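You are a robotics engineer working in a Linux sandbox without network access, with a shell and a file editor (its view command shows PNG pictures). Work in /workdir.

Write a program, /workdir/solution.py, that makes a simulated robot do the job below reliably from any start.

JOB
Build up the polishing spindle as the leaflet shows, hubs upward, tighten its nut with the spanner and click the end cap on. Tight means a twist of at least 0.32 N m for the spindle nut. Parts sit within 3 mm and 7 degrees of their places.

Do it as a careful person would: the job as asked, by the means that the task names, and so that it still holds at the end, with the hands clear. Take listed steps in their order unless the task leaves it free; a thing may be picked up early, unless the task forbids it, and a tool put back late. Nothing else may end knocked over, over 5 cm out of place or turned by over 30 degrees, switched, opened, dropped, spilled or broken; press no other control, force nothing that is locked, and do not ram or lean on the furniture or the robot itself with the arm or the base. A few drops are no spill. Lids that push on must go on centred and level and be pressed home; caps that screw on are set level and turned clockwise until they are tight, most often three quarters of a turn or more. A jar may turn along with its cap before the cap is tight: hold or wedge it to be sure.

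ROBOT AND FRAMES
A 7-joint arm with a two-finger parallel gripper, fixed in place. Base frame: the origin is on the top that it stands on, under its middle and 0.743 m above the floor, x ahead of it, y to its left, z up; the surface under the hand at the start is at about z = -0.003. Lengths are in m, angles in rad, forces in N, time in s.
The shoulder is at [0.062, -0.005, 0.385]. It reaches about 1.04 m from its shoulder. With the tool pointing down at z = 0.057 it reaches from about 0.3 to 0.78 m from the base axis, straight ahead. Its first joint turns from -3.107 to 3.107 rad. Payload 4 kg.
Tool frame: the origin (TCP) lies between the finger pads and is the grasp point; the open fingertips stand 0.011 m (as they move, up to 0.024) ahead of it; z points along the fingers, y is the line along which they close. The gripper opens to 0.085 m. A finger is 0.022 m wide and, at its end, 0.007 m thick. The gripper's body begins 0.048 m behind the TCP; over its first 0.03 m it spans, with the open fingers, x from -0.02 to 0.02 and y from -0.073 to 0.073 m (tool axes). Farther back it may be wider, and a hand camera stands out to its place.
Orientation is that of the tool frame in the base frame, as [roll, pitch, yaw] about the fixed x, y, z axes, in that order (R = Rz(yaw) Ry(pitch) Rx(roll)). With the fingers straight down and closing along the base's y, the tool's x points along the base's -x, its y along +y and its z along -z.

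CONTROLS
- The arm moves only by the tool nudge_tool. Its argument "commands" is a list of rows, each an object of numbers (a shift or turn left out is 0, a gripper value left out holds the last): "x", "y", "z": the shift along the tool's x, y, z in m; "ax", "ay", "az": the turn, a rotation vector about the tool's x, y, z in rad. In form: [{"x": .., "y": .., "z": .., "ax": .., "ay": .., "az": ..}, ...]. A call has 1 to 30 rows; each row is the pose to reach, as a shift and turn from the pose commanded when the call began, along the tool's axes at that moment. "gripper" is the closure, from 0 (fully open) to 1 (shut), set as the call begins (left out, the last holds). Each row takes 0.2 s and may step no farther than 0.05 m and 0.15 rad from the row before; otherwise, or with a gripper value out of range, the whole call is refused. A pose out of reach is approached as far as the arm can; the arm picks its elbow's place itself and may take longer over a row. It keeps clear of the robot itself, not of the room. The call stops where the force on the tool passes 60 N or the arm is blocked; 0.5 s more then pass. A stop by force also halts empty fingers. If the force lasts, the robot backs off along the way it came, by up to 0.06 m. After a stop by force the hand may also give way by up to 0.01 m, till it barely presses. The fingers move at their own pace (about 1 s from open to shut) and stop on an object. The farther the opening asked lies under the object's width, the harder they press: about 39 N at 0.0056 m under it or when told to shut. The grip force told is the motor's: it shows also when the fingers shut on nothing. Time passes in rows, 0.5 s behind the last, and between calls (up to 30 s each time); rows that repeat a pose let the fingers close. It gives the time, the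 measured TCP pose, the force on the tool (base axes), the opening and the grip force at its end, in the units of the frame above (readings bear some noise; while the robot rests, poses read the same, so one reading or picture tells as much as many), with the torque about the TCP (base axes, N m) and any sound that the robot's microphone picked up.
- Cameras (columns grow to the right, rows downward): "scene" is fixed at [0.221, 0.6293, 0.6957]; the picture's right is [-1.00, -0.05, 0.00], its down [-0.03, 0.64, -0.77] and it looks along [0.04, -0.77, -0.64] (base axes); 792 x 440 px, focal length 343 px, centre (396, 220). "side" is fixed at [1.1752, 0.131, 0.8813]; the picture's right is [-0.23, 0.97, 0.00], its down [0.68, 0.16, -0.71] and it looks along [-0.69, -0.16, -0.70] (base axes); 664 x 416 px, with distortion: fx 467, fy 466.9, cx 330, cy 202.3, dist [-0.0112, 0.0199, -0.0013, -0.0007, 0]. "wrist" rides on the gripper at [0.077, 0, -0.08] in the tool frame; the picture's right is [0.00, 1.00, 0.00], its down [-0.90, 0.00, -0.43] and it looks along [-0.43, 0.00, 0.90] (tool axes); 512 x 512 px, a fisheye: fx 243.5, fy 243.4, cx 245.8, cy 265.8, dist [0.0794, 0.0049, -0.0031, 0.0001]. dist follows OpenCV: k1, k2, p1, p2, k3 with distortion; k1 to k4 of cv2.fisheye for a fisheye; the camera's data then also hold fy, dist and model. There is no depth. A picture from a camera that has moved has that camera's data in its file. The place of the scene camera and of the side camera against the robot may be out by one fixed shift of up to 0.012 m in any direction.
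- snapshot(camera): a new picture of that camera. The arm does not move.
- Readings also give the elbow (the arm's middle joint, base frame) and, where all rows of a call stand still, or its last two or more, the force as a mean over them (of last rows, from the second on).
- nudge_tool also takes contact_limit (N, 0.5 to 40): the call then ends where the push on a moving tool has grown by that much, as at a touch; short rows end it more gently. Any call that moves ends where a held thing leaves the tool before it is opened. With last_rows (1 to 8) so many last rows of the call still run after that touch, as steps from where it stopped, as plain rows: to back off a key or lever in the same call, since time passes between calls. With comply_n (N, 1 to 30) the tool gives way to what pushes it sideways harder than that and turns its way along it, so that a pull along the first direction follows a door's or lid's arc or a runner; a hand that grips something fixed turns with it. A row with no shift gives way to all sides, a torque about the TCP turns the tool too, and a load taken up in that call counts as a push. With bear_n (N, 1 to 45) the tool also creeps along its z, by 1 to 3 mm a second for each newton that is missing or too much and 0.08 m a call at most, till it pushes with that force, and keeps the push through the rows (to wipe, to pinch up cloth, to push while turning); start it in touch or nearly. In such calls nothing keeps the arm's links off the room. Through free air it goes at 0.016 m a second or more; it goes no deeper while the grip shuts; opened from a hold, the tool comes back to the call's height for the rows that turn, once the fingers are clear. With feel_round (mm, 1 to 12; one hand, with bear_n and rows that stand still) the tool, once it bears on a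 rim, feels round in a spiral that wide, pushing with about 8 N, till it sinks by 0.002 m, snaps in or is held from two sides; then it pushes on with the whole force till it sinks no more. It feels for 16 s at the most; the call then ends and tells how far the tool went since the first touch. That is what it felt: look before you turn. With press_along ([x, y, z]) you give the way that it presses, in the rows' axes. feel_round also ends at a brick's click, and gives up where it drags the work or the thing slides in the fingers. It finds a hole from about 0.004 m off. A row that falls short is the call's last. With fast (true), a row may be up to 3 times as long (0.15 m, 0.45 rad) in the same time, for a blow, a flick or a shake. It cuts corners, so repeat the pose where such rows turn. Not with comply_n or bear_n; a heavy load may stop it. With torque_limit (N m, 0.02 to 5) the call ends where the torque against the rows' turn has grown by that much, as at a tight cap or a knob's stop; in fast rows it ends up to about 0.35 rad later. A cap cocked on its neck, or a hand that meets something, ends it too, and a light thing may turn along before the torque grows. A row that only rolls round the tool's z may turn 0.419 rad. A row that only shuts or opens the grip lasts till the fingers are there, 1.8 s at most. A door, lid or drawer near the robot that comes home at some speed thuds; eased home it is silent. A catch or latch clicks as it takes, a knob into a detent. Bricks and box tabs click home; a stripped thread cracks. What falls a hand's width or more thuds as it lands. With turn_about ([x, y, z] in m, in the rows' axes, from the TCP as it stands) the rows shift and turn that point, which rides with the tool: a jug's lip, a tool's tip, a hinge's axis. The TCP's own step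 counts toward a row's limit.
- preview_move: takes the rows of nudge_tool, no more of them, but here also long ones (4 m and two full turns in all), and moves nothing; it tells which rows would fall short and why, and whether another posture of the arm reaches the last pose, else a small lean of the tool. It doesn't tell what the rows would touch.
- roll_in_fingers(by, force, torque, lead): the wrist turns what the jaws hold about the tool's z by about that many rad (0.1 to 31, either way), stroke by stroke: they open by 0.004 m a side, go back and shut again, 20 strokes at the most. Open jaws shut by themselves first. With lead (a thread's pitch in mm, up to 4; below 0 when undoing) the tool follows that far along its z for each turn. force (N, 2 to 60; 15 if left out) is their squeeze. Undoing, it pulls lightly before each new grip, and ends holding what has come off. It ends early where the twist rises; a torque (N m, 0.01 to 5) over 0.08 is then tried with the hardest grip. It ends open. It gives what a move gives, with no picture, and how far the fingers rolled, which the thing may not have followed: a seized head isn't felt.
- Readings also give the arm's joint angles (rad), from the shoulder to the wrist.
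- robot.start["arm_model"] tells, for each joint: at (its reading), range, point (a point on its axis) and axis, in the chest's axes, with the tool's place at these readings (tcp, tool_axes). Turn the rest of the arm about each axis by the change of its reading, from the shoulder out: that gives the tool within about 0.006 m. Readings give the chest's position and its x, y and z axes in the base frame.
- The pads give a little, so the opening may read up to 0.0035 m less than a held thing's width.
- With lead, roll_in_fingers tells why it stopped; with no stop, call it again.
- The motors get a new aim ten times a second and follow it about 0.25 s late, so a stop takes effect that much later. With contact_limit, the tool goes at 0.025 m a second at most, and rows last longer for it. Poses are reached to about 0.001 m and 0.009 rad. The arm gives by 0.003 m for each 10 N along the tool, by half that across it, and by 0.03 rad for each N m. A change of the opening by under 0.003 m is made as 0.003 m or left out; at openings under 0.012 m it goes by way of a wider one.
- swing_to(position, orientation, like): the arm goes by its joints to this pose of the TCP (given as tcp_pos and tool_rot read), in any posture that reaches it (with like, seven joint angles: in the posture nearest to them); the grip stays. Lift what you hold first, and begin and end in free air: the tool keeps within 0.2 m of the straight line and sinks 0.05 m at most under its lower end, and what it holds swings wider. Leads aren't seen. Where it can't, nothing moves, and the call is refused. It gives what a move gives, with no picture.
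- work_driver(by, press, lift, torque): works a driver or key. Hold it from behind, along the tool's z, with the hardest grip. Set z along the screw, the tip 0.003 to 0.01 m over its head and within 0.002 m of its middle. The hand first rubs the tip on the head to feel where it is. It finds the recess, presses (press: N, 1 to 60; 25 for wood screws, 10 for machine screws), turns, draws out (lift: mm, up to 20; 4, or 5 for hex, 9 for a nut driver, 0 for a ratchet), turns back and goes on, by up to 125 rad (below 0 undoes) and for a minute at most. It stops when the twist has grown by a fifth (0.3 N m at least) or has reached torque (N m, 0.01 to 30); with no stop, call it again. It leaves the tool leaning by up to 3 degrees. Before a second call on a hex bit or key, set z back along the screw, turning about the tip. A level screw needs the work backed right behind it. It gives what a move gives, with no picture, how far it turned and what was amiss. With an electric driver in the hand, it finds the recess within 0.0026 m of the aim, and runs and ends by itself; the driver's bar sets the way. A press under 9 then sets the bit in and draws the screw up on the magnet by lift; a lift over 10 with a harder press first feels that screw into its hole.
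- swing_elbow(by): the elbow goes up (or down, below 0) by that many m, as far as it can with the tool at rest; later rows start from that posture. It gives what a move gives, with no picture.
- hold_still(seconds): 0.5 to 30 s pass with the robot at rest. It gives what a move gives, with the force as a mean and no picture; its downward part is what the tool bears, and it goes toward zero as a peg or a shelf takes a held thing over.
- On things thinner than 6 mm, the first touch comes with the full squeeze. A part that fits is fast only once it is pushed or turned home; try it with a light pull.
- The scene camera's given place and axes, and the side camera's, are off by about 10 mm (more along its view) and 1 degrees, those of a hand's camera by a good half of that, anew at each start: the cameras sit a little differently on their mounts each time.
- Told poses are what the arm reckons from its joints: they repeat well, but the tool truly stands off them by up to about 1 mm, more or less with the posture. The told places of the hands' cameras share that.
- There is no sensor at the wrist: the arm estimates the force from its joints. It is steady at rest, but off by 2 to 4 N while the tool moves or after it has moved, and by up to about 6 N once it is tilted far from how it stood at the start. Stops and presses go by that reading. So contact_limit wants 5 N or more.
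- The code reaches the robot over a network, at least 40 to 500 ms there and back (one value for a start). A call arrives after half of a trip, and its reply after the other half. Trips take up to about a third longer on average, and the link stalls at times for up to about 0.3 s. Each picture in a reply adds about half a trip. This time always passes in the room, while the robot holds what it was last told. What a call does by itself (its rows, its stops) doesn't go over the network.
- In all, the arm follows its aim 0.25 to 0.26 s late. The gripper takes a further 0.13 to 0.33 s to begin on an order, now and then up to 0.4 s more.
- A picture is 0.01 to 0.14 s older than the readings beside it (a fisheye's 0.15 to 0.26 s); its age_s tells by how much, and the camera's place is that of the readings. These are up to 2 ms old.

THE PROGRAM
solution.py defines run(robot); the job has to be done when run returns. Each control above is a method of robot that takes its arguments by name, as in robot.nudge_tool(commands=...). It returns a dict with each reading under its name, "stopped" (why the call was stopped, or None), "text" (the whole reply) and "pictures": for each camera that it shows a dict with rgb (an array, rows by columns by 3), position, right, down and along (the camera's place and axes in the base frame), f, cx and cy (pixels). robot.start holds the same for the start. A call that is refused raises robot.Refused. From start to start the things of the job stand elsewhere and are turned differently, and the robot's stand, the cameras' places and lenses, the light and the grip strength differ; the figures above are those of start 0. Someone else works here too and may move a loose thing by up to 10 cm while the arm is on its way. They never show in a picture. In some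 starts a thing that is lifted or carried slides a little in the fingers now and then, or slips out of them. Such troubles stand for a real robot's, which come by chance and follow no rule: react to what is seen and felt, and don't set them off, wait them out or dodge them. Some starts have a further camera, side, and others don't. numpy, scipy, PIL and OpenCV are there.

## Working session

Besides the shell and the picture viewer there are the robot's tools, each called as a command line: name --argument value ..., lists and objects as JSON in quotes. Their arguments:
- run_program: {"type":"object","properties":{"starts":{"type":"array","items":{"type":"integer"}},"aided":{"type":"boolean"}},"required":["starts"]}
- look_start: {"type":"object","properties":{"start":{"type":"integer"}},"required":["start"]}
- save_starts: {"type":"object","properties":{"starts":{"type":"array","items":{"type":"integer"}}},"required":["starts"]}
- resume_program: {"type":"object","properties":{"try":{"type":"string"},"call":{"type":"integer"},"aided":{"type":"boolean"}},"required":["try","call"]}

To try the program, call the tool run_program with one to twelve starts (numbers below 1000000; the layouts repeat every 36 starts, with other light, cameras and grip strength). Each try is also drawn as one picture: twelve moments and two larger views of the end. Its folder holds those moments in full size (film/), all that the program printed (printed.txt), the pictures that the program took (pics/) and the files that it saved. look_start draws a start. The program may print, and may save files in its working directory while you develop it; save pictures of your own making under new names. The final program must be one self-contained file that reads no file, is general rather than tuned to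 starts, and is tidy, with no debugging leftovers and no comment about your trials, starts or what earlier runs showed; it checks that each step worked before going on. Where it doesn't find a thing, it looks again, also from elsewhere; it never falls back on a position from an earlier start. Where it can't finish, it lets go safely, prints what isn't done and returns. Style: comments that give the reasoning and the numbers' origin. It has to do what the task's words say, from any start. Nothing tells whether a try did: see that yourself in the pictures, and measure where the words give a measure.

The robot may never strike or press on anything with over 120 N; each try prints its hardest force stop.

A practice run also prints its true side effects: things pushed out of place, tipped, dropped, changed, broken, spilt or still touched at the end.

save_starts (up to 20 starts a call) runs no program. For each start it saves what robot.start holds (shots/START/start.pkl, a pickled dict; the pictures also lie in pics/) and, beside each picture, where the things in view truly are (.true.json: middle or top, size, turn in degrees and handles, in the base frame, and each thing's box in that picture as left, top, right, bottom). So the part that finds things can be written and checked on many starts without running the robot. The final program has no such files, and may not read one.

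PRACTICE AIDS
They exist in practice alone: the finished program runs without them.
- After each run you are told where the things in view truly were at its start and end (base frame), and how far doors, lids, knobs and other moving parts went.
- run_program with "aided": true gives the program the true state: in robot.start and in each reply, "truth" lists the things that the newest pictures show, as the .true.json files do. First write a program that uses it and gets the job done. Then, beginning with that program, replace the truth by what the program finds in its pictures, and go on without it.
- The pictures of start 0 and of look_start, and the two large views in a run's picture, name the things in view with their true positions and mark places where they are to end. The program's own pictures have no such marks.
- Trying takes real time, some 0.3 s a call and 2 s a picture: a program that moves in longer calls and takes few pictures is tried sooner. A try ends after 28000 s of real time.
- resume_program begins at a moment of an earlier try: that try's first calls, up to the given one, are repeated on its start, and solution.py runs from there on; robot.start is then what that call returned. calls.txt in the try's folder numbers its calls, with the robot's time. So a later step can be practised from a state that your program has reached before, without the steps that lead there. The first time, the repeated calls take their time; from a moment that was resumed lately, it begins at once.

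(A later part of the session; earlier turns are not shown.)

```bash
cd /workdir; cat src/70_spanner* src/80_job*
```

```text
# ---------------------------------------------------------------- the spanner

# The rise of the twist that counts as tight. Readings are off by up to 0.6 N m (4 N on a lever
# of 0.1 m, and the torque's own error), which leaves more than the 0.32 N m asked for.
TIGHT = 1.0
# Places of the slot against the nut: clear of the tip, in sight of the nut, just off it, and on it.
CLEAR, BEFORE, OFF, ON = np.array([[-0.05, 0, 0.06], [-0.045, 0, 0.012], [-0.028, 0, 0], [-0.002, 0, 0]])


class Tightener:
    """Works with the spanner's open end, which points the way the camera looks.

    While it is held, pivot (between the pads), slot and axes tell its pose in tool axes;
    side is -1 if it has been turned over."""

    def __init__(self, arm, room, eyes):
        self.arm, self.room, self.eyes = arm, room, eyes
        self.held = self.tight = False
        self.pivot = self.slot = self.axes = self.side = None
        self.home = None            # as it lay on its rest
        self.rest_place = None      # where the rest stood, if it has been moved
        self.nut_top, self.corner = None, 0.0       # the bearing of a corner is a guess until it is seen

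    @property
    def middle(self):
        return self.slot - self.axes @ (SLOT * [1, self.side, 1])

    def slot_axes(self, side):
        return self.axes @ about(2, np.pi + side * SLOT_ANGLE)

    def balls(self):
        x = np.linspace(-0.1, 0.1, 11)
        return np.column_stack([self.middle + np.outer(x, self.axes[:, 0]), np.where(x < -0.07, 0.024, 0.017)])

    def follow_slot(self):
        """Look how the spanner has tipped or slid between the pads. Gives the picture."""
        arm, view = self.arm, self.eyes.picture()
        for reach in (0.015, 0.003):
            fits = []
            for side in (1, -1):
                axes = arm.axes @ self.slot_axes(side)
                way = arm.place + arm.axes @ self.slot - view.place
                outline = tuple(points @ axes.T for points in head_outline())
                fits += [(view.match(view.place + far * way, outline, reach), far * length(way), side) for far in (1, 0.94, 1.06)]
            match, distance, self.side = max(fits, key=lambda fit: quality(fit[0]))
            if quality(match) < 0.35:
                raise Trouble("the spanner has shifted in the fingers")
            seen = (view.place + view.ray(match.pixel) * distance / match.size - arm.place) @ arm.axes
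            old, new = self.slot - self.pivot, seen - self.pivot
            self.slot, self.axes = seen, turn(np.cross(old, new) / (old @ new)) @ self.axes
        return view

    # -------- to and from its rest

    def grips(self, lying):
        """Plans for gripping the spanner, and the places, axes, ways out and points on it that they index."""
        leans, along = (a.ravel() for a in np.meshgrid([0.3, 0.5, 0.7, 0.85], [BALANCE, 0.004, 0.016]))
        R = hand_axes(lying.way + np.pi + 0 * leans, leans)
        grip = lying.middle + np.outer(along, level(lying.way))
        # The fingertips reach 8 mm under the handle's middle, which is still over the rest's spine.
        p = grip - 0.008 * UP - turned(R, pad_point(leans, 0.018))
        out = 0.02 * UP - 0.03 * R[:, :, 2]
        room = self.room
        plans = room.plans(self.arm.joints, [(p + share * out, R) for share in (1, 0.5, 0)],
                           hand_balls(0.036) + [0, 0, 0, 0.006], room.solids(room.spanner),
                           5 * np.abs(leans - 0.42) + 40 * (along - BALANCE))
        return plans, list(zip(p, R, out, grip))

    def ways_down(self, p, R):
        """Plans and poses from free air to just over a pose at its rest. The open end may lie under
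        the stand's plate, so that the way has a level stretch."""
        room = self.room
        shifts = np.vstack([np.zeros(3)] + [circle(radius, 12)[0] for radius in (0.04, 0.08, 0.12, 0.16)])
        poses = [(p + share * shifts + height * UP, np.tile(R, (len(shifts), 1, 1))) for share, height in
                 ((1, 0.16), (1, 0.125), (1, 0.09), (1, 0.055), (1, 0.02), (0.6, 0.02), (0.3, 0.02), (0, 0.02))]
        # The spanner has room where it lay, even if its outline of balls has not.
        lack = max(0.004 - room.hand_gap(*poses[-1], self.balls(), room.solids())[0], 0)
        balls = np.vstack([hand_balls(0.02), self.balls() - [0, 0, 0, lack]])
        cost = 10 * length(shifts) + 20 * np.maximum(0.04 - room.inside_bench(p + shifts), 0)
        return room.plans(self.arm.joints, poses, balls, room.solids(), cost), poses

    def slide_rest(self, shifts):
        """Slide the rest, with the spanner on it, by one of these shifts. It is held by the end of a crossbar."""
        arm, room, lying = self.arm, self.room, self.room.spanner
        n, sides, bars, leans = (a.ravel() for a in np.meshgrid(range(len(shifts)), [1, -1], [BAR, -BAR], [0.7, 0.9]))
        headings, shifts = lying.way + sides * np.pi / 2, np.array(shifts)[n]
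        R = hand_axes(headings, leans)
        p = (at_height(lying.middle, room.z + 0.002) + np.outer(bars, level(lying.way))
             - (BAR_END - 0.002) * level(headings) - turned(R, pad_point(leans, BAR_WIDTH)))
        out = 0.03 * (UP - R[:, :, 2])
        poses = [(place, R) for place in (p + out, p, p + shifts / 2, p + shifts, p + shifts + out)]
        arm.jaws(0.036)
        index = travel(arm, room, room.plans(arm.joints, poses, hand_balls(0.036), room.solids(lying), 5 * length(shifts))).index
        p, R, out, shift = p[index], R[index], out[index], shifts[index]
        self.check_place(lying)
        arm.line(p + 0.5 * out, R)
        arm.line(p, step=0.003, contact_limit=7)
        arm.jaws(0)
        gripped = abs(arm.opening - BAR_WIDTH) < 0.004
        if gripped:
            self.rest_place = lying.middle if self.rest_place is None else self.rest_place
            arm.shift(shift + 0.002 * UP, step=0.005, contact_limit=15)
            room.spanner = lying._replace(middle=lying.middle + at_height(arm.place - p, 0))
            self.home = None
        arm.jaws(0.036)
        arm.shift(out)
        if not gripped:
            raise Trouble("the fingers did not get hold of the spanner's rest")

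    def bring_into_reach(self):
        """Slide the rest over bare bench to where the spanner is easy to grip."""
        room, lying = self.room, self.room.spanner
        footprint = box_of_balls((-0.125, 0.125), (-0.035, 0.035), (0, 0), 0.018)
        R = np.tile(about(2, lying.way), (8, 1, 1))

        def suits(shift):
            way = lying.middle + np.linspace(0, shift, 8)
            clear = room.hand_gap(way, R, footprint, room.solids(lying))
            if clear.min() < min(clear[0], 0.005) or room.inside_bench(way[-1]) < 0.07:
                return False
            return any(plan.cost < 4 for plan in self.grips(lying._replace(middle=way[-1]))[0])

        shifts = [shift for radius in (0.08, 0.14, 0.2, 0.26) for shift in circle(radius, 12)[0] if suits(shift)]
        if not shifts:
            raise Trouble("the spanner cannot be brought into reach")
        self.slide_rest(shifts)

    def return_rest(self):
        """Slide the rest back to where it stood, if it had to be moved."""
        for _ in range(0 if self.rest_place is None else 3):
            self.eyes.find_spanner()
            shift = at_height(self.rest_place - self.room.spanner.middle, 0)
            if length(shift) < 0.02:
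                return
            self.slide_rest([shift * (1 - 0.008 / length(shift))])      # a little short: room is scarce there

    def check_place(self, lying):
        if quality(self.eyes.picture().match(lying.middle, handle_outline(lying.way), 0.004)) < 0.4:
            raise Trouble("the spanner is not where it was seen")

    def take(self):
        arm, room = self.arm, self.room
        self.eyes.find_spanner()
        if not self.grips(room.spanner)[0]:
            self.bring_into_reach()
            self.eyes.find_spanner()
        lying = room.spanner
        plans, choices = self.grips(lying)
        arm.jaws(0.036)
        p, R, out, grip = choices[travel(arm, room, plans).index]
        self.check_place(lying)

        arm.line(p + 0.018 * UP, R)
        for depth in (0, 0.008):        # off its rest, it lies lower
            arm.line(p - depth * UP, R, step=0.003, contact_limit=8)
            arm.jaws(0)
            if 0.014 < arm.opening < 0.022:
                break
            arm.jaws(0.036)
        else:
            arm.line(p + out, R)
            raise Trouble("the fingers did not get hold of the spanner")
        self.held, self.home, room.spanner = True, self.home or lying, None
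        self.side, self.axes, self.pivot = 1, R.T @ about(2, lying.way), (grip - p) @ R
        self.slot = (lying.middle - p) @ R + self.axes @ SLOT
        plans, poses = self.ways_down(p, R)
        if not plans:
            raise Trouble("there is no room to lift the spanner")
        for places, _ in (poses[-1], poses[4], poses[0]):
            arm.line(places[plans[0].index], R, step=0.012)

    def put_back(self):
        arm, room, home = self.arm, self.room, self.home
        R = about(2, home.way) @ self.axes.T
        for give in (0, 0.01, 0.02):      # its rest bears it as well a little toward the ring
            p = home.middle + give * level(home.way) - R @ self.middle
            plans, poses = self.ways_down(p, R)
            if plans:
                break
        index = travel(arm, room, plans, self.balls()).index
        arm.line(poses[4][0][index], R, step=0.012)
        arm.line(poses[-1][0][index], step=0.005, contact_limit=12)
        arm.line(p - 0.004 * UP, R, step=0.003, contact_limit=7)
        arm.jaws(0.036)
        self.held, room.spanner = False, home
        arm.shift(0.02 * UP)
        arm.shift(-0.04 * R[:, 2])

    # -------- at the nut

    def at_nut(self, direction, offset, skew=0.0):
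        """The tool's pose with the slot opening in a direction, at an offset (in its own axes) from
        the nut, and then turned by skew about the tip of its right jaw."""
        axes = self.slot_axes(self.side)
        R = about(2, direction + skew) @ axes.T
        # The jaws pass 2 mm over the washer.
        tip = self.nut_top - 0.0035 * UP + about(2, direction) @ (offset + JAW_TIP)
        return tip - R @ (self.slot + axes @ JAW_TIP), R

    def face_nut(self):
        """Bring the slot before one of the nut's corners and look at both. Gives the angle that
        the arm has room to pull through."""
        arm, room = self.arm, self.room
        for _ in range(3):
            self.nut_top = room.spindle + NUT_TOP * UP
            corners, pulls = (a.ravel() for a in np.meshgrid(self.corner + np.arange(6) * np.pi / 3, [0.7, 0.45, 0.25]))
            poses = [self.at_nut(corners, CLEAR)]
            poses += [self.at_nut(corners + angle, ON) for angle in (0.5, 0, -0.6 * pulls, -pulls - 0.15)]
            plans = room.plans(arm.joints, poses, hand_balls(arm.opening), room.solids(), -4 * pulls)
            index = travel(arm, room, plans, self.balls()).index
            self.follow_slot()
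            arm.line(*self.at_nut(corners[index], BEFORE), step=0.01)
            view = self.follow_slot()
            match, flat = match_seated_nut(view, self.nut_top)
            self.nut_top = view.on_level(match.pixel, self.nut_top[2])
            self.corner = corners[index] + wrap(flat + np.pi / 6 - corners[index], np.pi / 3)
            if abs(self.corner - corners[index]) < 0.15:
                break
        return pulls[index]

    def engage(self):
        """The slot has less play than the arm has error. So it comes in askew, lays the leading
        jaw's tip against its flat and swings straight, which takes the other jaw past its corner."""
        mouth = -0.015      # the tip is then 2.5 mm past the nut's corner
        self.arm.line(*self.at_nut(self.corner, OFF, 0.35), step=0.008)
        way = [([x, -0.003, 0], 0.35) for x in np.linspace(OFF[0], mouth, 6)]
        way += [([mouth, y, 0], 0.35) for y in np.linspace(-0.002, 0.002, 5)]
        way += [([mouth, 0.002, 0], skew) for skew in np.linspace(0.35, 0, 10)]
        way += [([mouth + 0.002, 0.001, 0], 0)] * 2
        # A wiggle lets it slide home though the nut's angle is known only to 3 degrees.
        way += [([x, 0, 0], 0.06 * np.sin(n)) for n, x in enumerate(np.linspace(mouth + 0.002, ON[0], 20))]
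        return self.arm.through([self.at_nut(self.corner, *step) for step in way], contact_limit=14)

    def twist(self):
        """What the tool feels, as a torque about the spindle."""
        return np.cross(self.arm.place - self.nut_top, self.arm.force)[2] + self.arm.reply["ft_torque"][2]

    def stroke(self):
        """Put the open end on the nut, pull clockwise until it is tight, and come off again."""
        arm, pull = self.arm, self.face_nut()
        going, twists = self.engage(), [self.twist()]
        while going and not self.tight and 0.02 * len(twists) < pull:
            self.corner -= 0.02
            going = arm.line(*self.at_nut(self.corner, ON), rest=2)
            self.tight = self.twist() - np.median(twists) > TIGHT
            twists.append(self.twist())
        if len(twists) > 2:     # eased back first, to free the jaws
            self.corner += 0.05
            arm.line(*self.at_nut(self.corner, ON), rest=1)
        for offset in (OFF, CLEAR):
            arm.line(*self.at_nut(self.corner, offset), step=0.005)

    def tighten(self):
        self.take()
        for _ in range(8):
            if not self.tight:
                self.stroke()
        self.follow_slot()
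        self.put_back()
        if not self.tight:
            raise Trouble("the spanner met no resistance")
# ---------------------------------------------------------------- the job

class Job:
    def __init__(self, robot):
        self.arm = Arm(robot)
        self.room = Room(self.arm.kin)
        self.eyes = Eyes(self.arm, self.room)
        self.fitter = Fitter(self.arm, self.room, self.eyes)
        self.tightener = Tightener(self.arm, self.room, self.eyes)

    def steps(self):
        """What is to be done, how, and how many tries it gets."""
        fitter = self.fitter
        return [("look the bench over", self.eyes.survey, 2),
                ("measure the bench", self.measure, 4),
                *((f"put on the {kind.name} (step {n})", lambda kind=kind: fitter.stack(kind), 8)
                  for n, kind in enumerate(STACK, 2)),
                ("run the nut down", fitter.run_nut_down, 6),
                ("tighten the nut and put the spanner back", self.tightener.tighten, 6),
                ("put the spanner's rest back", self.tightener.return_rest, 4),
                ("set the cap on the tip", fitter.set_cap, 6),
                ("click the cap home", fitter.press_cap, 2)]

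    def measure(self):
        self.fitter.feel_bench()
        self.eyes.calibrate(z_doubt=1e-5)
        self.eyes.find_spanner()

    def recover(self, trouble):
        """Empty the hand; if something fell, see where it went."""
        if isinstance(trouble, Slipped):
            self.fitter.held, self.tightener.held = None, False
            next(self.eyes.sweep([self.arm.place]), None)
        elif self.fitter.held:
            self.fitter.set_down()
        elif self.tightener.held:
            self.tightener.put_back()

    def persist(self, name, step, tries):
        """Tells whether the step worked in the end."""
        trouble = None
        for attempt in range(tries + 1):
            self.room.setbacks = attempt
            try:
                if trouble:
                    self.recover(trouble)
                if attempt < tries:
                    step()
                    return True
            except (Trouble, self.arm.robot.Refused) as error:
                print(f"Trying to {name}: {error}.")
                trouble = error
        return False

    def stand_clear(self):
        arm, room = self.arm, self.room
        try:
            if self.fitter.held or self.tightener.held:     # no way to its place: lower it where it is
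                arm.line(at_height(arm.aim, room.z), contact_limit=8)
            self.eyes.look(room.bench_middle, 0.55, bearing(arm.axes[:, 0]))
        except Trouble as trouble:
            print(f"The hand stays where it is: {trouble}.")


def run(robot):
    job = Job(robot)
    steps = job.steps()
    while steps and job.persist(*steps[0]):
        steps.pop(0)
    job.stand_clear()
    print("Not done: " + "; ".join(name for name, _, _ in steps) + "." if steps else "The spindle is built up.")
```

```bash
cd /workdir; cat src/60_parts*
```

```text
# ---------------------------------------------------------------- handling the parts

HEADINGS = np.radians(np.arange(0, 360, 10))
# A part is led down the whole shaft, which clears the camera from a lean of 0.87 on.
# Beyond 1.05 the back of the hand would meet the bench.
THREADING_LEANS = (0.92, 1.0)
ANY_LEANS = (-0.25, 0.0, 0.3, 0.6, 0.85, 1.0)
ROOMY = 0.004       # the least room for the hand that covers the errors of sight and arm

# offset is the middle of the part's underside, in tool axes.
Held = namedtuple("Held", "kind offset lean")


def pad_point(lean, width):
    """Where, in tool axes, the underside of a gripped part has its middle: level with the pads'
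    lowest corner, and centred in the width that they have 5 mm above it."""
    t, h = np.maximum(np.abs(lean), 1e-6), 0.005
    front = np.minimum(h / np.tan(t), 0.022 * np.cos(t) - (h - 0.022 * np.sin(t)) * np.tan(t))
    ahead = (front - h * np.tan(t)) / 2
    return np.stack([np.where(lean < 0, -1, 1) * (ahead * np.cos(t) - 0.011), 0 * t,
                     fingertip(width) + ahead * np.sin(t)], -1)


class Fitter:
    """Takes parts from the bench to the spindle."""

    def __init__(self, arm, room, eyes):
        self.arm, self.room, self.eyes = arm, room, eyes
        self.held = None

    def back_off(self, distance=0.06):
        self.arm.shift(-distance * self.arm.aim_axes[:, 2])

    def point_at(self, spot, opening=0.0, shaft=True):
        """Bring the fingertips straight down to 25 mm over a spot."""
        arm, room = self.arm, self.room
        R = hand_axes(HEADINGS, 0 * HEADINGS)
        p = np.tile(spot + fingertip(opening) * UP, (len(R), 1))
        arm.jaws(opening)
        plans = room.plans(arm.joints, [(p + 0.025 * UP, R), (p, R)], hand_balls(opening), room.solids(shaft=shaft))
        arm.line(p[0] + 0.025 * UP, R[travel(arm, room, plans).index])

    def feel_bench(self):
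        """Sight gives the bench's height to 3 mm, a light touch to 0.5 mm."""
        arm, room = self.arm, self.room
        self.point_at(room.random.choice(room.free_spots(room.spindle)[:5]))
        missed = arm.shift(-0.035 * UP, step=0.002, contact_limit=6)
        z = arm.place[2] - fingertip(0)
        self.back_off()
        if missed or abs(z - room.z) > 0.006:
            self.eyes.note(self.eyes.picture())
            raise Trouble("the fingers did not meet the bench where it was seen")
        room.z = z

    # -------- picking up

    def grips(self, part, leans):
        """Plans for gripping a part, and the places, axes, leans and ways out that they index."""
        kind = part.kind
        headings = part.angle + np.pi / 2 + np.arange(6) * np.pi / 3 if kind is NUT else HEADINGS
        headings, leans = (a.ravel() for a in np.meshgrid(headings, leans))
        R = hand_axes(headings, leans)
        floor = part.place + (kind.rim_height if kind in WHEELS else 0) * UP
        p = floor - turned(R, pad_point(leans, 2 * kind.radius))
        out = 0.03 * (UP - R[:, :, 2])
        plans = self.room.plans(self.arm.joints, [(p + share * out, R) for share in (1, 0.3, 0.02)],
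                                hand_balls(2 * kind.radius + 0.011), self.room.solids(part))
        return plans, list(zip(p, R, leans, out))

    def has_hold(self, kind):
        """Whether the jaws stand at the part's width, less the pads' give."""
        return -0.0045 < self.arm.opening - 2 * kind.radius < 0.002

    def pick(self, part, leans):
        arm, room, eyes, kind = self.arm, self.room, self.eyes, part.kind
        width = 2 * kind.radius
        plans, choices = self.grips(part, leans)
        arm.jaws(width + 0.011)
        p, R, lean, out = choices[travel(arm, room, plans).index]

        # It may have been moved meanwhile, or have been mistaken from afar.
        view = eyes.picture()
        eyes.note(view)
        there = [other for other in room.parts if other.kind is kind and apart(other.place, part.place) < kind.radius]
        match, _ = match_part(view, kind, part.place + kind.height * UP, 0.006)
        if not there or quality(match) < 0.4:
            room.parts = [other for other in room.parts if other is not part]
            raise Trouble(f"the {kind.name} is not where it was seen")
        place = there[0].place = at_height(view.on_level(match.pixel, room.z + kind.height), room.z)
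        p = p + place - at_height(p + R @ pad_point(lean, width), room.z)
        if room.hand_gap(p[None] + 0.001 * UP, R[None], hand_balls(arm.opening), room.solids(there[0]))[0] < 0:
            raise Trouble(f"something lies in the way to the {kind.name}")

        # The fingertips find the floor by touch and close 1 mm above it; they advance as they close.
        arm.line(p + 0.3 * out, R)
        if arm.line(p + 0.012 * UP, step=0.005, contact_limit=8):
            arm.line(p - 0.008 * UP, step=0.0025, contact_limit=6)
        rise = arm.place[2] - p[2] + (fingertip(width) - fingertip(arm.opening)) * np.cos(lean)
        if -0.004 < rise < 0.016:       # after a fall, it may lie with one edge on something
            arm.line(p + (rise + 0.001) * UP, R)
            arm.jaws(width - 0.01)
        if not self.has_hold(kind):
            arm.jaws(width + 0.011)
            arm.line(p + out, R)
            room.parts.remove(there[0])
            eyes.note(eyes.picture())
            raise Trouble(f"the fingers did not get hold of the {kind.name}")
        room.parts.remove(there[0])
        self.held = Held(kind, (place + max(rise, 0) * UP - arm.place) @ R * [1, 0, 1], lean)
        arm.through([(arm.aim + 0.012 * UP, R), (arm.aim + out / 2, R), (p + out, R)])

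    def candidates(self, kind):
        """The parts of a kind that lie on the bench, looking for them if need be."""
        room = self.room

        def known(least):
            return [part for part in room.parts if part.kind is kind and part.score > least]

        if not known(SURE):
            for _ in self.eyes.sweep([part.place for part in room.parts if part.score <= SURE]):
                if known(SURE):
                    break
        if not known(0):
            raise Trouble(f"no {kind.name} is to be seen")
        return known(SURE) or known(0)

    def take(self, kind, leans):
        """Get a part of this kind into the hand, at one of these leans."""
        # The far ones go first, before the stack has grown into the arm's way.
        parts = sorted(self.candidates(kind), key=lambda part: -apart(part.place, self.arm.kin.shoulder))
        for part in parts:
            if any(plan.gap > ROOMY for plan in self.grips(part, leans)[0][:5]):
                return self.pick(part, leans)
        # None has room for that grip: carry one to a bare place with any grip.
        part = max(parts, key=lambda part: max([plan.gap for plan in self.grips(part, ANY_LEANS)[0]], default=0))
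        self.pick(part, ANY_LEANS)
        return self.pick(self.set_down(), leans)

    # -------- carrying

    def carry(self, above, down_to, shaft):
        """Bring the part's underside to a point, from where there is room to lower it to a height
        and to back off. Then look whether it has slid, and make up for that."""
        arm, room, (kind, offset, lean) = self.arm, self.room, self.held
        R = hand_axes(HEADINGS, lean + 0 * HEADINGS)
        top, low = above - R @ offset, at_height(above, down_to) - R @ offset
        poses = [(p, R) for p in (top, (top + low) / 2, low, low - 0.06 * R[:, :, 2])]
        rim = offset + circle(max(kind.rim - 0.01, 0), 12, 0.01)[0] @ R[0]
        plans = room.plans(arm.joints, poses, hand_balls(2 * kind.radius + 0.012), room.solids(shaft=shaft))
        index = travel(arm, room, plans, np.column_stack([rim, np.full(12, 0.01)])).index
        arm.line(top[index], R[index])

        view = self.eyes.picture()
        expected = arm.place + arm.axes @ offset + kind.height * UP
        match, _ = match_part(view, kind, expected, 0.008)
        if quality(match) > 0.45 and lean > 0.5:      # with less lean the pads hide too much of it
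            slide = (view.on_level(match.pixel, expected[2]) - expected) @ R[index] * [1, 0, 1]
            self.held = self.held._replace(offset=offset + slide)

    @property
    def underside(self):
        return self.arm.place + self.arm.axes @ self.held.offset

    def lead(self, point, R, **options):
        """Move the part's underside straight to a point."""
        return self.arm.line(point - R @ self.held.offset, R, **options)

    def let_go(self):
        self.arm.jaws(2 * self.held.kind.radius + 0.012)
        self.held = None
        self.back_off()

    def set_down(self):
        """Put the part on a bare place of the bench."""
        room = self.room
        spot = room.free_spots(self.arm.place)[0]
        self.carry(spot + 0.04 * UP, room.z, True)
        self.lead(spot - 0.005 * UP, self.arm.aim_axes, step=0.003, contact_limit=7)
        room.parts.append(Part(self.held.kind, spot, bearing(self.arm.axes[:, 1]), SURE + 0.01, 0.003))
        self.let_go()
        return room.parts[-1]

    def lower_onto_spindle(self, seat):
        """Lead the part down over the tip until it stops; seat is the height where it should."""
        arm, room = self.arm, self.room
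        tip = room.spindle + TIP * UP
        self.carry(tip + 0.02 * UP, seat, False)
        R = arm.aim_axes
        # If it stands on the tip or on the shaft's shoulder, try again a little to each side.
        for miss in np.vstack([np.zeros(3), circle(0.0015, 6)[0], circle(0.003, 10)[0]]):
            self.lead(tip + miss + 0.005 * UP, R, rest=1)
            self.lead(at_height(tip + miss, seat - 0.006), R, step=0.01, contact_limit=10)
            for _ in range(3):
                if seat + 0.003 < self.underside[2] < tip[2] - 0.005:     # it rubs: give way sideways
                    self.lead(at_height(self.underside, seat - 0.006), R, step=0.01, contact_limit=14, comply_n=4)
            if self.underside[2] < max(seat + 0.004, room.z + THREAD_TOP - 0.006):
                break
            self.lead(at_height(self.underside, tip[2] + 0.005), R, step=0.006)
        else:
            raise Trouble(f"the {self.held.kind.name} does not go over the spindle's tip")
        # The shaft has pushed the part toward where its axis truly is.
        room.spindle = room.spindle + 0.3 * at_height(self.underside - room.spindle, 0)

    # -------- the leaflet's steps

    def height_on_spindle(self, kind):
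        """How far above its seat the top part is seen, if it is of this kind."""
        eyes, room = self.eyes, self.room
        height = eyes.top_of_stack(eyes.picture(), kind)
        for change in (0.5, -1.5):
            if height is None or height > 0.004:
                view = eyes.look(at_height(room.spindle, room.stack_top), 0.2, bearing(self.arm.axes[:, 0]) + change, 0.9)
                height = eyes.top_of_stack(view, kind)
        return height

    def stack(self, kind):
        """Put the next part on the spindle."""
        room = self.room
        self.take(kind, THREADING_LEANS)
        try:
            self.lower_onto_spindle(room.stack_top)
            felt_home = abs(self.underside[2] - room.stack_top) < 0.003 and self.has_hold(kind)
        except Slipped:
            if apart(self.underside, room.spindle) > 0.005:
                raise
            felt_home = False       # it may have run down the shaft by itself
        self.let_go()
        if not felt_home and self.height_on_spindle(kind) is None:
            raise Slipped(f"the {kind.name} is not on the spindle")
        room.stack.append(kind)

    def roll_nut(self, height):
        """Roll the nut down from this height over its seat until it just touches. Gives its new height."""
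        arm, left = self.arm, 2 * np.pi * height / PITCH
        for _ in range(8):
            reply = arm.call("roll_in_fingers", by=31, lead=1000 * PITCH, torque=0.06)
            left -= reply["fingers rolled"]
            # Noise can feign so small a twist: an early stop counts only if it comes again at once.
            if reply["stopped"] and (left < 0 or reply["fingers rolled"] < 1):
                break
        arm.jaws(0.04)
        self.back_off()
        height = self.height_on_spindle(NUT)
        if height is None:
            raise Slipped("the nut is not on the spindle")
        return height

    def run_nut_down(self):
        """Set the nut on the thread and roll it down with the fingers, leaving the rest to the spanner."""
        room = self.room
        self.take(NUT, [0.0])
        self.lower_onto_spindle(room.z + THREAD_TOP + 0.001)
        self.held = None
        height = self.roll_nut(room.z + THREAD_TOP - room.stack_top)
        for _ in range(2):
            if height > 0.004:
                self.point_at(at_height(room.spindle, room.stack_top + height + 0.002), 0.04, shaft=False)
                self.arm.shift(-0.025 * UP, step=0.003, contact_limit=8)
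                height = self.roll_nut(height)
        if height > 0.004:
            raise Trouble("the nut has not run down")
        room.stack.append(NUT)

    def set_cap(self):
        arm, room = self.arm, self.room
        self.take(CAP, [0.0])
        arm.snapped = False
        self.lower_onto_spindle(room.z + CAP_FOOT)
        self.let_go()
        room.stack.append(CAP)

    def press_cap(self):
        """Press on the cap's dome with the shut fingertips, harder and harder until it clicks."""
        arm = self.arm
        self.point_at(self.room.spindle + (CAP_FOOT + CAP.height) * UP, shaft=False)
        arm.shift(-0.035 * UP, step=0.002, contact_limit=8)
        for _ in range(14):
            if not arm.snapped and length(arm.force) < 48:      # push fits take 45 N at most
                arm.shift(-0.003 * UP, step=0.001, rest=2)
        self.back_off()
        if not arm.snapped:
            raise Trouble("no click was heard")
```

```bash
cd /workdir; cat src/20_view* src/25_find*
```

```text
# ---------------------------------------------------------------- pictures

def pixels(image, uv):
    """The image's values at (column, row) places of any shape."""
    flat = np.asarray(uv, np.float32).reshape(len(uv), -1, 2)
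    values = cv2.remap(image, flat, None, cv2.INTER_LINEAR)
    return values.reshape(uv.shape[:-1] + image.shape[2:])


def vote(edge):
    """An edge's strength on a scale from 0 to 1, so that a few glints do not outweigh the rest."""
    return edge / (edge + 0.12)


class View:
    """A picture of the wrist camera.

    mount is the correction to the camera's told place (a shift and a rotation vector in its own
    axes). All views share the one array, so each calibration improves the older ones too.
    tint holds log brightness, log red/green and log green/blue, each less that of the bench's
    wood nearby, which takes out exposure, colour cast and uneven light."""

    def __init__(self, picture, mount):
        self.mount = mount
        self.told_place = np.array(picture["position"])
        self.told_axes = np.column_stack([picture[k] for k in ("right", "down", "along")])
        self.focal = np.array([picture["f"], picture["fy"]])
        self.centre = np.array([picture["cx"], picture["cy"]])
        self.dist = np.array(picture["dist"], float)
        rgb = cv2.GaussianBlur(np.asarray(picture["rgb"], np.float32), (0, 0), 0.7)
        v, u = np.indices(rgb.shape[:2]) - self.centre[::-1, None, None]
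        self.lit = (np.hypot(u, v) < 1.14 * self.focal[0]).astype(np.float32)
        # The open hand fills the picture from just below its middle, but for a gap.
        self.clear = self.lit * ((v < 25) | ((np.abs(u) < 55) & (v < 125)))

        log = np.log(rgb + 4)
        tint = np.dstack([log.mean(2), log[..., 0] - log[..., 1], log[..., 1] - log[..., 2]])
        smooth = cv2.GaussianBlur(tint, (0, 0), 1.2)
        # The finger links are a neutral grey; the wood is redder than they by this much.
        links = (v > 150) & (v < 215) & (np.abs(np.abs(u) - 135) < 30)
        hue = np.median(smooth[links], 0)[1:] + [0.145, 0.24]
        for width in (1.5, 1.0, 1.0):
            wood = (length((smooth[..., 1:] - hue) / [0.06, 0.09]) < width) & (self.lit > 0)
            if wood.sum() > 500:
                hue = np.median(smooth[wood], 0)[1:]
        usual = np.r_[np.median(tint[wood if wood.any() else links, 0]), hue].astype(np.float32)
        self.wood = wood.astype(np.float32)
        weight = cv2.blur(self.wood, (91, 91))[..., None] + 0.02
        local = usual + cv2.blur((tint - usual) * self.wood[..., None], (91, 91)) / weight
        self.tint = tint - local
        even = rgb / np.exp(usual[0])
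        self.slope_u = cv2.Scharr(even, -1, 1, 0, scale=1 / 32)
        self.slope_v = cv2.Scharr(even, -1, 0, 1, scale=1 / 32)

    @property
    def place(self):
        return self.told_place + self.told_axes @ self.mount[:3]

    @property
    def axes(self):
        return self.told_axes @ turn(self.mount[3:])

    def project(self, points):
        local = (points - self.place) @ self.axes
        off = length(local[..., :2]) + 1e-9
        angle = np.minimum(np.arctan2(off, local[..., 2]), 1.6)
        bent = angle * np.polyval(np.r_[self.dist[::-1], 1], angle ** 2)
        return self.centre + self.focal * local[..., :2] * (bent / off)[..., None]

    def ray(self, uv):
        flat = (np.asarray(uv, float) - self.centre) / self.focal
        angle = bent = length(flat) + 1e-9
        for _ in range(12):
            angle = bent / np.polyval(np.r_[self.dist[::-1], 1], angle ** 2)
        local = np.concatenate([flat * (np.sin(angle) / bent)[..., None], np.cos(angle)[..., None]], -1)
        return local @ self.axes.T

    def on_level(self, uv, z):
        """Where the pixels' rays meet the level plane at height z."""
        ray = self.ray(uv)
        return self.place + ray * (z - self.place[2]) / np.minimum(ray[..., 2:], -1e-3)

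    def pixel_size(self, points):
        """How much of a level surface at these points one pixel covers, at worst."""
        way = self.place - points
        return length(way) ** 2 / np.maximum(way[..., 2], 1e-3) / self.focal[0]

    def sees(self, points):
        return pixels(self.clear, self.project(np.atleast_2d(points))) > 0.5

    def likeness(self, tint, spread=None):
        """1 where a pixel has this tint, falling to 0 well before that of the wood."""
        if spread is None:
            spread = np.r_[0.35, 0.045 + 0.15 * (np.hypot(*tint[1:]) + np.abs(tint[1:]))]
        off = (self.tint - np.float32(tint)) / np.float32(spread)
        return np.exp(-0.5 * (off ** 2).sum(2)) * self.lit

    def edge(self, uv, normal):
        """How strongly the colour changes across the normals."""
        return length(pixels(self.slope_u, uv) * normal[..., :1] + pixels(self.slope_v, uv) * normal[..., 1:])

    def trace(self, centre, outline):
        """Pixels and normals of an outline: points about centre, and their tangents."""
        points, tangents = outline
        uv = self.project(centre + points)
        along = self.project(centre + points + 1e-4 * tangents) - uv
        return uv, along[:, ::-1] * [1, -1] / length(along)[:, None]

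    def match(self, centre, outline, reach):
        """Lay an outline on the picture's edges.

        It is tried at every shift within reach (m), then fitted to a fraction of a pixel.
        Gives centre's pixel, the size against the expected one, and the share that lies on edges."""
        middle, (uv, normal) = self.project(centre), self.trace(centre, outline)
        n = int(np.ceil(reach * self.focal[0] / length(centre - self.place)))
        shifts = np.mgrid[-n:n + 1, -n:n + 1].reshape(2, -1).T
        shift = shifts[vote(self.edge(uv + shifts[:, None], normal)).mean(1).argmax()]

        # On a small outline the search stays short, or it would jump to the next edge.
        span = np.clip(0.17 * length(uv - middle).max(), 1, 2)
        steps = np.linspace(-span, span, 17)
        rows = np.arange(len(uv))
        effect = np.column_stack([normal, ((uv - middle) * normal).sum(1)])
        fit = np.r_[shift, 0.0]
        for _ in range(2):
            now = uv + fit[:2] + fit[2] * (uv - middle)
            profile = self.edge(now[:, None] + steps[:, None] * normal[:, None], normal[:, None])
            peak = profile.argmax(1)
            crest = np.maximum(profile - 0.75 * profile[rows, peak, None], 0) + 1e-9
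            crest *= np.abs(steps - steps[peak, None]) <= 1
            found = (crest * steps).sum(1) / crest.sum(1)
            sure = np.minimum(profile[rows, peak] / 0.1, 1) ** 2 * (np.abs(steps[peak]) < span)
            change = np.zeros(3)
            for scatter in (1.5, 0.8, 0.5, 0.5):
                weight = sure / (1 + ((found - effect @ change) / scatter) ** 2)
                change = np.linalg.solve(effect.T * weight @ effect + np.diag([0.05, 0.05, 20]),
                                         effect.T * weight @ found)
            fit += change
        return Match(middle + fit[:2], 1 + fit[2], weight.mean())


Match = namedtuple("Match", "pixel size share")


def circle(radius, count=48, z=0.0):
    angles = np.arange(count) * 2 * np.pi / count
    return radius * level(angles) + z * UP, level(angles + np.pi / 2)


def hexagon(half_width, angle):
    """A nut's flats; angle is the bearing that one of them faces."""
    faces = np.repeat(angle + np.arange(6) * np.pi / 3, 6)
    along = np.tile(np.linspace(-0.42, 0.42, 6), 6)[:, None]
    tangents = level(faces + np.pi / 2)
    return half_width * (level(faces) + along * tangents), tangents


def joined(*outlines):
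    return tuple(np.vstack(side) for side in zip(*outlines))


def grid(centre, half, step, z):
    """A level square of points; rows run along y and columns along x."""
    ticks = np.arange(-int(half / step), int(half / step) + 1) * step
    x, y = np.meshgrid(centre[0] + ticks, centre[1] + ticks)
    return np.dstack([x, y, np.full_like(x, z)])


def ring_mean(image, inner, outer, step):
    """Mean of a top view over a ring about each of its points."""
    r = length(grid((0, 0), outer + step, step, 0))
    kernel = np.clip((outer - r) / step + 0.5, 0, 1) * np.clip((r - inner) / step + 0.5, 0, 1)
    return cv2.filter2D(image, -1, kernel / kernel.sum())


# ---------------------------------------------------------------- finding things in pictures

def outline_of(kind, angle, toward):
    """A part's edges about the middle of its top, for a camera that lies in direction toward."""
    if kind is NUT:
        return joined(hexagon(kind.radius, angle), circle(0.006, 18))
    if kind is CAP:
        # Its dome has no edge: what shows is the near half of its foot and the far shoulder.
        points, tangents = circle(0.0107)
        return points - np.outer(np.where(points @ toward > 0, kind.height, 0.0045), UP), tangents
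    return joined(circle(kind.radius), circle(BORE, 24))


def match_part(view, kind, top, reach):
    """The best match of a part whose top is expected at top, and the part's angle."""
    def attempt(angle):
        return view.match(top, outline_of(kind, angle, view.place - top), reach), angle

    if kind is not NUT:
        return attempt(0.0)
    return max(map(attempt, np.radians(np.arange(0, 60, 10))), key=lambda found: found[0].share)


def quality(match):
    """Near 1 for an outline that is there at the right size."""
    return match.share * np.exp(-0.5 * ((match.size - 1) / 0.12) ** 2)


def match_seated_nut(view, top):
    """The best match of the nut on the spindle, seen aslant, and the bearing of one of its flats."""
    toward = view.place - top

    def outline(angle):
        points, tangents = joined(hexagon(NUT.radius, angle), circle(0.006, 18))
        shown = points @ toward > -0.75 * length(points) * length(toward[:2])      # the tip hides the rest
        foot, along = hexagon(NUT.radius, angle)
        near = np.cross(along, UP) @ toward > 0.15 * length(toward)
        return joined((points[shown], tangents[shown]), (foot[near] - NUT.height * UP, along[near]))

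    angles = np.radians(np.arange(0, 60, 2))
    matches = [view.match(top, outline(angle), 0.002) for angle in angles]
    shares = np.array([match.share for match in matches])
    return max(matches, key=quality), np.angle(np.sum((shares - shares.min()) ** 4 * np.exp(6j * angles))) / 6


def peaks(score, least, spacing, most):
    """Rows and columns of the highest local maxima."""
    top = (score >= cv2.dilate(score, np.ones((spacing | 1, spacing | 1)))) & (score > least)
    return np.argwhere(top)[np.argsort(-score[top])[:most]]


def find_parts(view, z):
    """Loose parts on a bench at height z: the right colour, wood round it, the right outline."""
    height = view.place[2] - z
    step = max(height / 200, 0.001)
    uv = view.project(grid(view.place, 1.2 * height + 0.04, step, z + 0.014))
    wood, clear = pixels(view.wood, uv), pixels(view.clear, uv)
    found = []
    for kind in KINDS:
        like = pixels(view.likeness(kind.tint), uv)
        score = (ring_mean(like, -step if kind is CAP else BORE + 0.0005, kind.radius, step)
                 - ring_mean(like, kind.radius + 0.005, kind.radius + 0.010, step))
        if kind is NUT:
            score -= 0.4 * ring_mean(like, -step, 0.003, step)
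        score *= np.minimum(ring_mean(wood, kind.rim + 0.005, kind.rim + 0.012, step) / 0.5, 1) * (clear > 0.5)
        for row, column in peaks(score, 0.25, int(2 * kind.rim / step), 8):
            top = view.on_level(uv[row, column], z + kind.height)
            match, angle = match_part(view, kind, top, 0.008)
            fit = quality(match)
            if fit > 0.36:
                place = at_height(view.on_level(match.pixel, top[2]), z)
                found.append(Part(kind, place, angle, fit * score[row, column] ** 0.5, view.pixel_size(top)))
    return best_of_each_place(found)


def best_of_each_place(parts):
    kept = []
    for part in sorted(parts, key=lambda part: -part.score):
        if all(apart(part.place, other.place) > max(part.kind.rim, other.kind.rim) for other in kept):
            kept.append(part)
    return kept


def plan_view(views, image_of, cells):
    """What the views show at the cells, the sharper ones counting for more; 0 where none sees."""
    total, weights = 0, 0.012 ** -2
    for view in views:
        uv = view.project(cells)
        weight = pixels(view.clear, uv) / view.pixel_size(cells) ** 2
        total, weights = total + weight * pixels(image_of(view), uv), weights + weight
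    return np.float32(total / weights)


def box_mean(image, along, across, angle, step):
    """Mean of a top view over a turned rectangle, given by its spans, about each point."""
    cells = grid((0, 0), np.hypot(np.abs(along).max(), np.abs(across).max()) + step, step, 0) @ about(2, angle)
    kernel = 1.0
    for axis, (low, high) in enumerate((along, across)):
        kernel = kernel * np.clip(np.minimum(cells[..., axis] - low, high - cells[..., axis]) / step + 0.5, 0, 1)
    return cv2.filter2D(image, -1, kernel / kernel.sum())


def find_bench(views, z):
    """The four sides (outward normal, offset) of the rectangle round the wood and the stand."""
    cells = grid((0.3, 0), 1.3, 0.01, z)
    labels, count = ndimage.label(ndimage.binary_opening(plan_view(views, lambda v: v.wood, cells) > 0.45, iterations=2))
    if not count:
        return []
    wood = cells[labels == np.bincount(labels.ravel())[1:].argmax() + 1]
    # Turned the right way, the rectangle has the most wood close along its sides.
    out = wood @ level(np.radians(np.arange(360))).T
    angle = np.radians(((out > out.max(0) - 0.025).sum(0) ** 2).reshape(4, 90).sum(0).argmax())
    points = np.vstack([wood, circle(0.1)[0] + [0.04, 0, 0]])
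    return [(normal, (points @ normal).max()) for normal in level(angle + np.arange(4) * np.pi / 2)]


def find_board(views, spots):
    """The leaflet: white all over, with no white round it. spots are places for its lower edge."""
    def on_board(across, up):
        return np.column_stack([up * BOARD_TOP * BOARD_LEAN, across * BOARD_HALF, up * BOARD_TOP])

    ticks = np.linspace(-0.92, 0.92, 5)
    inside = on_board(np.tile(ticks, 3), np.repeat([0.06, 0.5, 0.94], 5))
    outside = np.vstack([on_board(np.repeat([-1.1, 1.1], 3), np.tile([0.1, 0.5, 0.9], 2)),
                         on_board(ticks, np.full(5, 1.08)), on_board(ticks, np.zeros(5)) - [0.02, 0, 0]])
    points, signs = np.vstack([inside, outside]), np.repeat([1.0, -0.7], [len(inside), len(outside)])
    # Closing wipes the print out. Paper is about 2.5 times as bright as the wood.
    papers = [(np.clip(cv2.morphologyEx(view.tint[..., 0], cv2.MORPH_CLOSE, np.ones((7, 7))) * 3 - 1.1, 0, 1) - 0.3)
              * view.clear for view in views]

    def best(edges, backs):
        scores = [sum(pixels(paper, view.project(edges[:, None] + points @ about(2, back).T)) @ signs
                      for view, paper in zip(views, papers)) for back in backs]
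        row, column = np.unravel_index(np.argmax(scores), (len(backs), len(edges)))
        return edges[column], backs[row], np.max(scores)

    edge, back, score = best(spots, np.radians(np.arange(0, 360, 12)))
    for step in (0.012, 0.004):
        edge, back, score = best(grid(edge, 4.1 * step, step, edge[2]).reshape(-1, 3), back + 4 * step * np.arange(-4, 5))
    return (edge, back) if score > 7 else None


def find_plate(views, cells, step):
    """Middle and angle of the spindle's green plate."""
    green = plan_view(views, lambda v: v.likeness(PLATE_TINT, (0.3, 0.06, 0.08)), cells + PLATE_TOP * UP)
    wood = plan_view(views, lambda v: v.wood, cells)
    score = ring_mean(green, 0.03, 0.052, step) * ring_mean(wood, 0.08, 0.1, step)
    if score.max() < 0.15:
        return None
    middle = cells[np.unravel_index(score.argmax(), score.shape)]
    offsets = cells - middle
    corners = green * (np.abs(length(offsets) - 0.066) < 0.01)
    return middle, np.angle(-np.sum(corners * np.exp(4j * bearing(offsets)))) / 4


def find_spanner(view, z):
    """The spanner in a picture, or None. Its steel mirrors any colour, so this goes by edges:
    a ring from which two long edges run off, with wood on both sides."""
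    height = view.place[2] - z
    step = max(height / 250, 0.001)
    uv = view.project(grid(view.place, 1.3 * height + 0.04, step, z + SPANNER_HEIGHT))
    edges = pixels(vote(np.hypot(length(view.slope_u), length(view.slope_v))), uv)
    rings = ((ring_mean(edges, 0.009, 0.015, step) - ring_mean(edges, 0.02, 0.027, step))
             * np.minimum(ring_mean(pixels(view.wood, uv), 0.02, 0.03, step) / 0.5, 1) * pixels(view.clear, uv))
    found = [spanner_at(view, view.on_level(uv[row, column], z + SPANNER_HEIGHT + RING_TOP))
             for row, column in peaks(rings, 0.05, int(0.03 / step), 15)]
    return max((spanner for spanner in found if spanner.score > 0.24), key=lambda spanner: spanner.score, default=None)


def spanner_at(view, top):
    """The spanner that fits best with the top of its ring near a point."""
    wall = max(RING_WALL, 2.8 * length(top - view.place) / view.focal[0])     # blur makes it 2.8 pixels at least
    match = view.match(top, joined(circle(RING_RADIUS + wall / 2), circle(RING_RADIUS - wall / 2)), 0.005)
    ring = view.on_level(match.pixel, top[2]) - RING_TOP * UP

    ways, x = np.radians(np.arange(0, 360, 0.25)), np.linspace(-0.04, 0.075, 20)
    along, across = level(ways)[:, None], level(ways + np.pi / 2)[:, None]
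    spine, sides = ring + (x - RING)[:, None] * along, []
    for out in (across, -across):
        points = spine + np.interp(x, *HANDLE)[:, None] * out
        uv = view.project(points)
        tangent = view.project(points + 1e-4 * along) - uv
        edge = view.edge(uv, tangent[..., ::-1] * [1, -1] / length(tangent)[..., None])
        wood = pixels(view.wood, view.project(points + 0.012 * out))
        sides.append(vote(edge).mean(1) * np.minimum(wood.mean(1) / 0.6, 1))
    handle = ndimage.gaussian_filter1d(np.sqrt(sides[0] * sides[1]), 1.5, mode="wrap")
    way = ways[handle.argmax()]
    return Spanner(ring - RING * level(way), way, quality(match) * (handle.max() - np.median(handle)))


def handle_outline(way):
    """The edges of the middle of the spanner's handle."""
    points = [(x, side * np.interp(x, *HANDLE), 0) for x in np.linspace(-0.035, 0.035, 16) for side in (1, -1)]
    return points @ about(2, way).T, np.tile(level(way), (len(points), 1))


def head_outline():
    """The upper edges of the spanner's open end, about the nut's place, with x out of the slot."""
    corners = [[-0.0035, 0, 0] + 0.02 * level(np.radians(np.linspace(40, 130, 15))),
               np.linspace([-0.005, SLOT_HALF, 0], [0.011, SLOT_HALF, 0], 9),
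               np.linspace([-0.011, 0.002, 0], [-0.0075, 0.008, 0], 5)]
    points = np.vstack([(line[1:] + line[:-1]) / 2 for line in corners]) + JAW_HALF * UP
    tangents = np.vstack([np.diff(line, axis=0) for line in corners])
    return joined((points, tangents), (points * [1, -1, 1], tangents * [1, -1, 1]))
```

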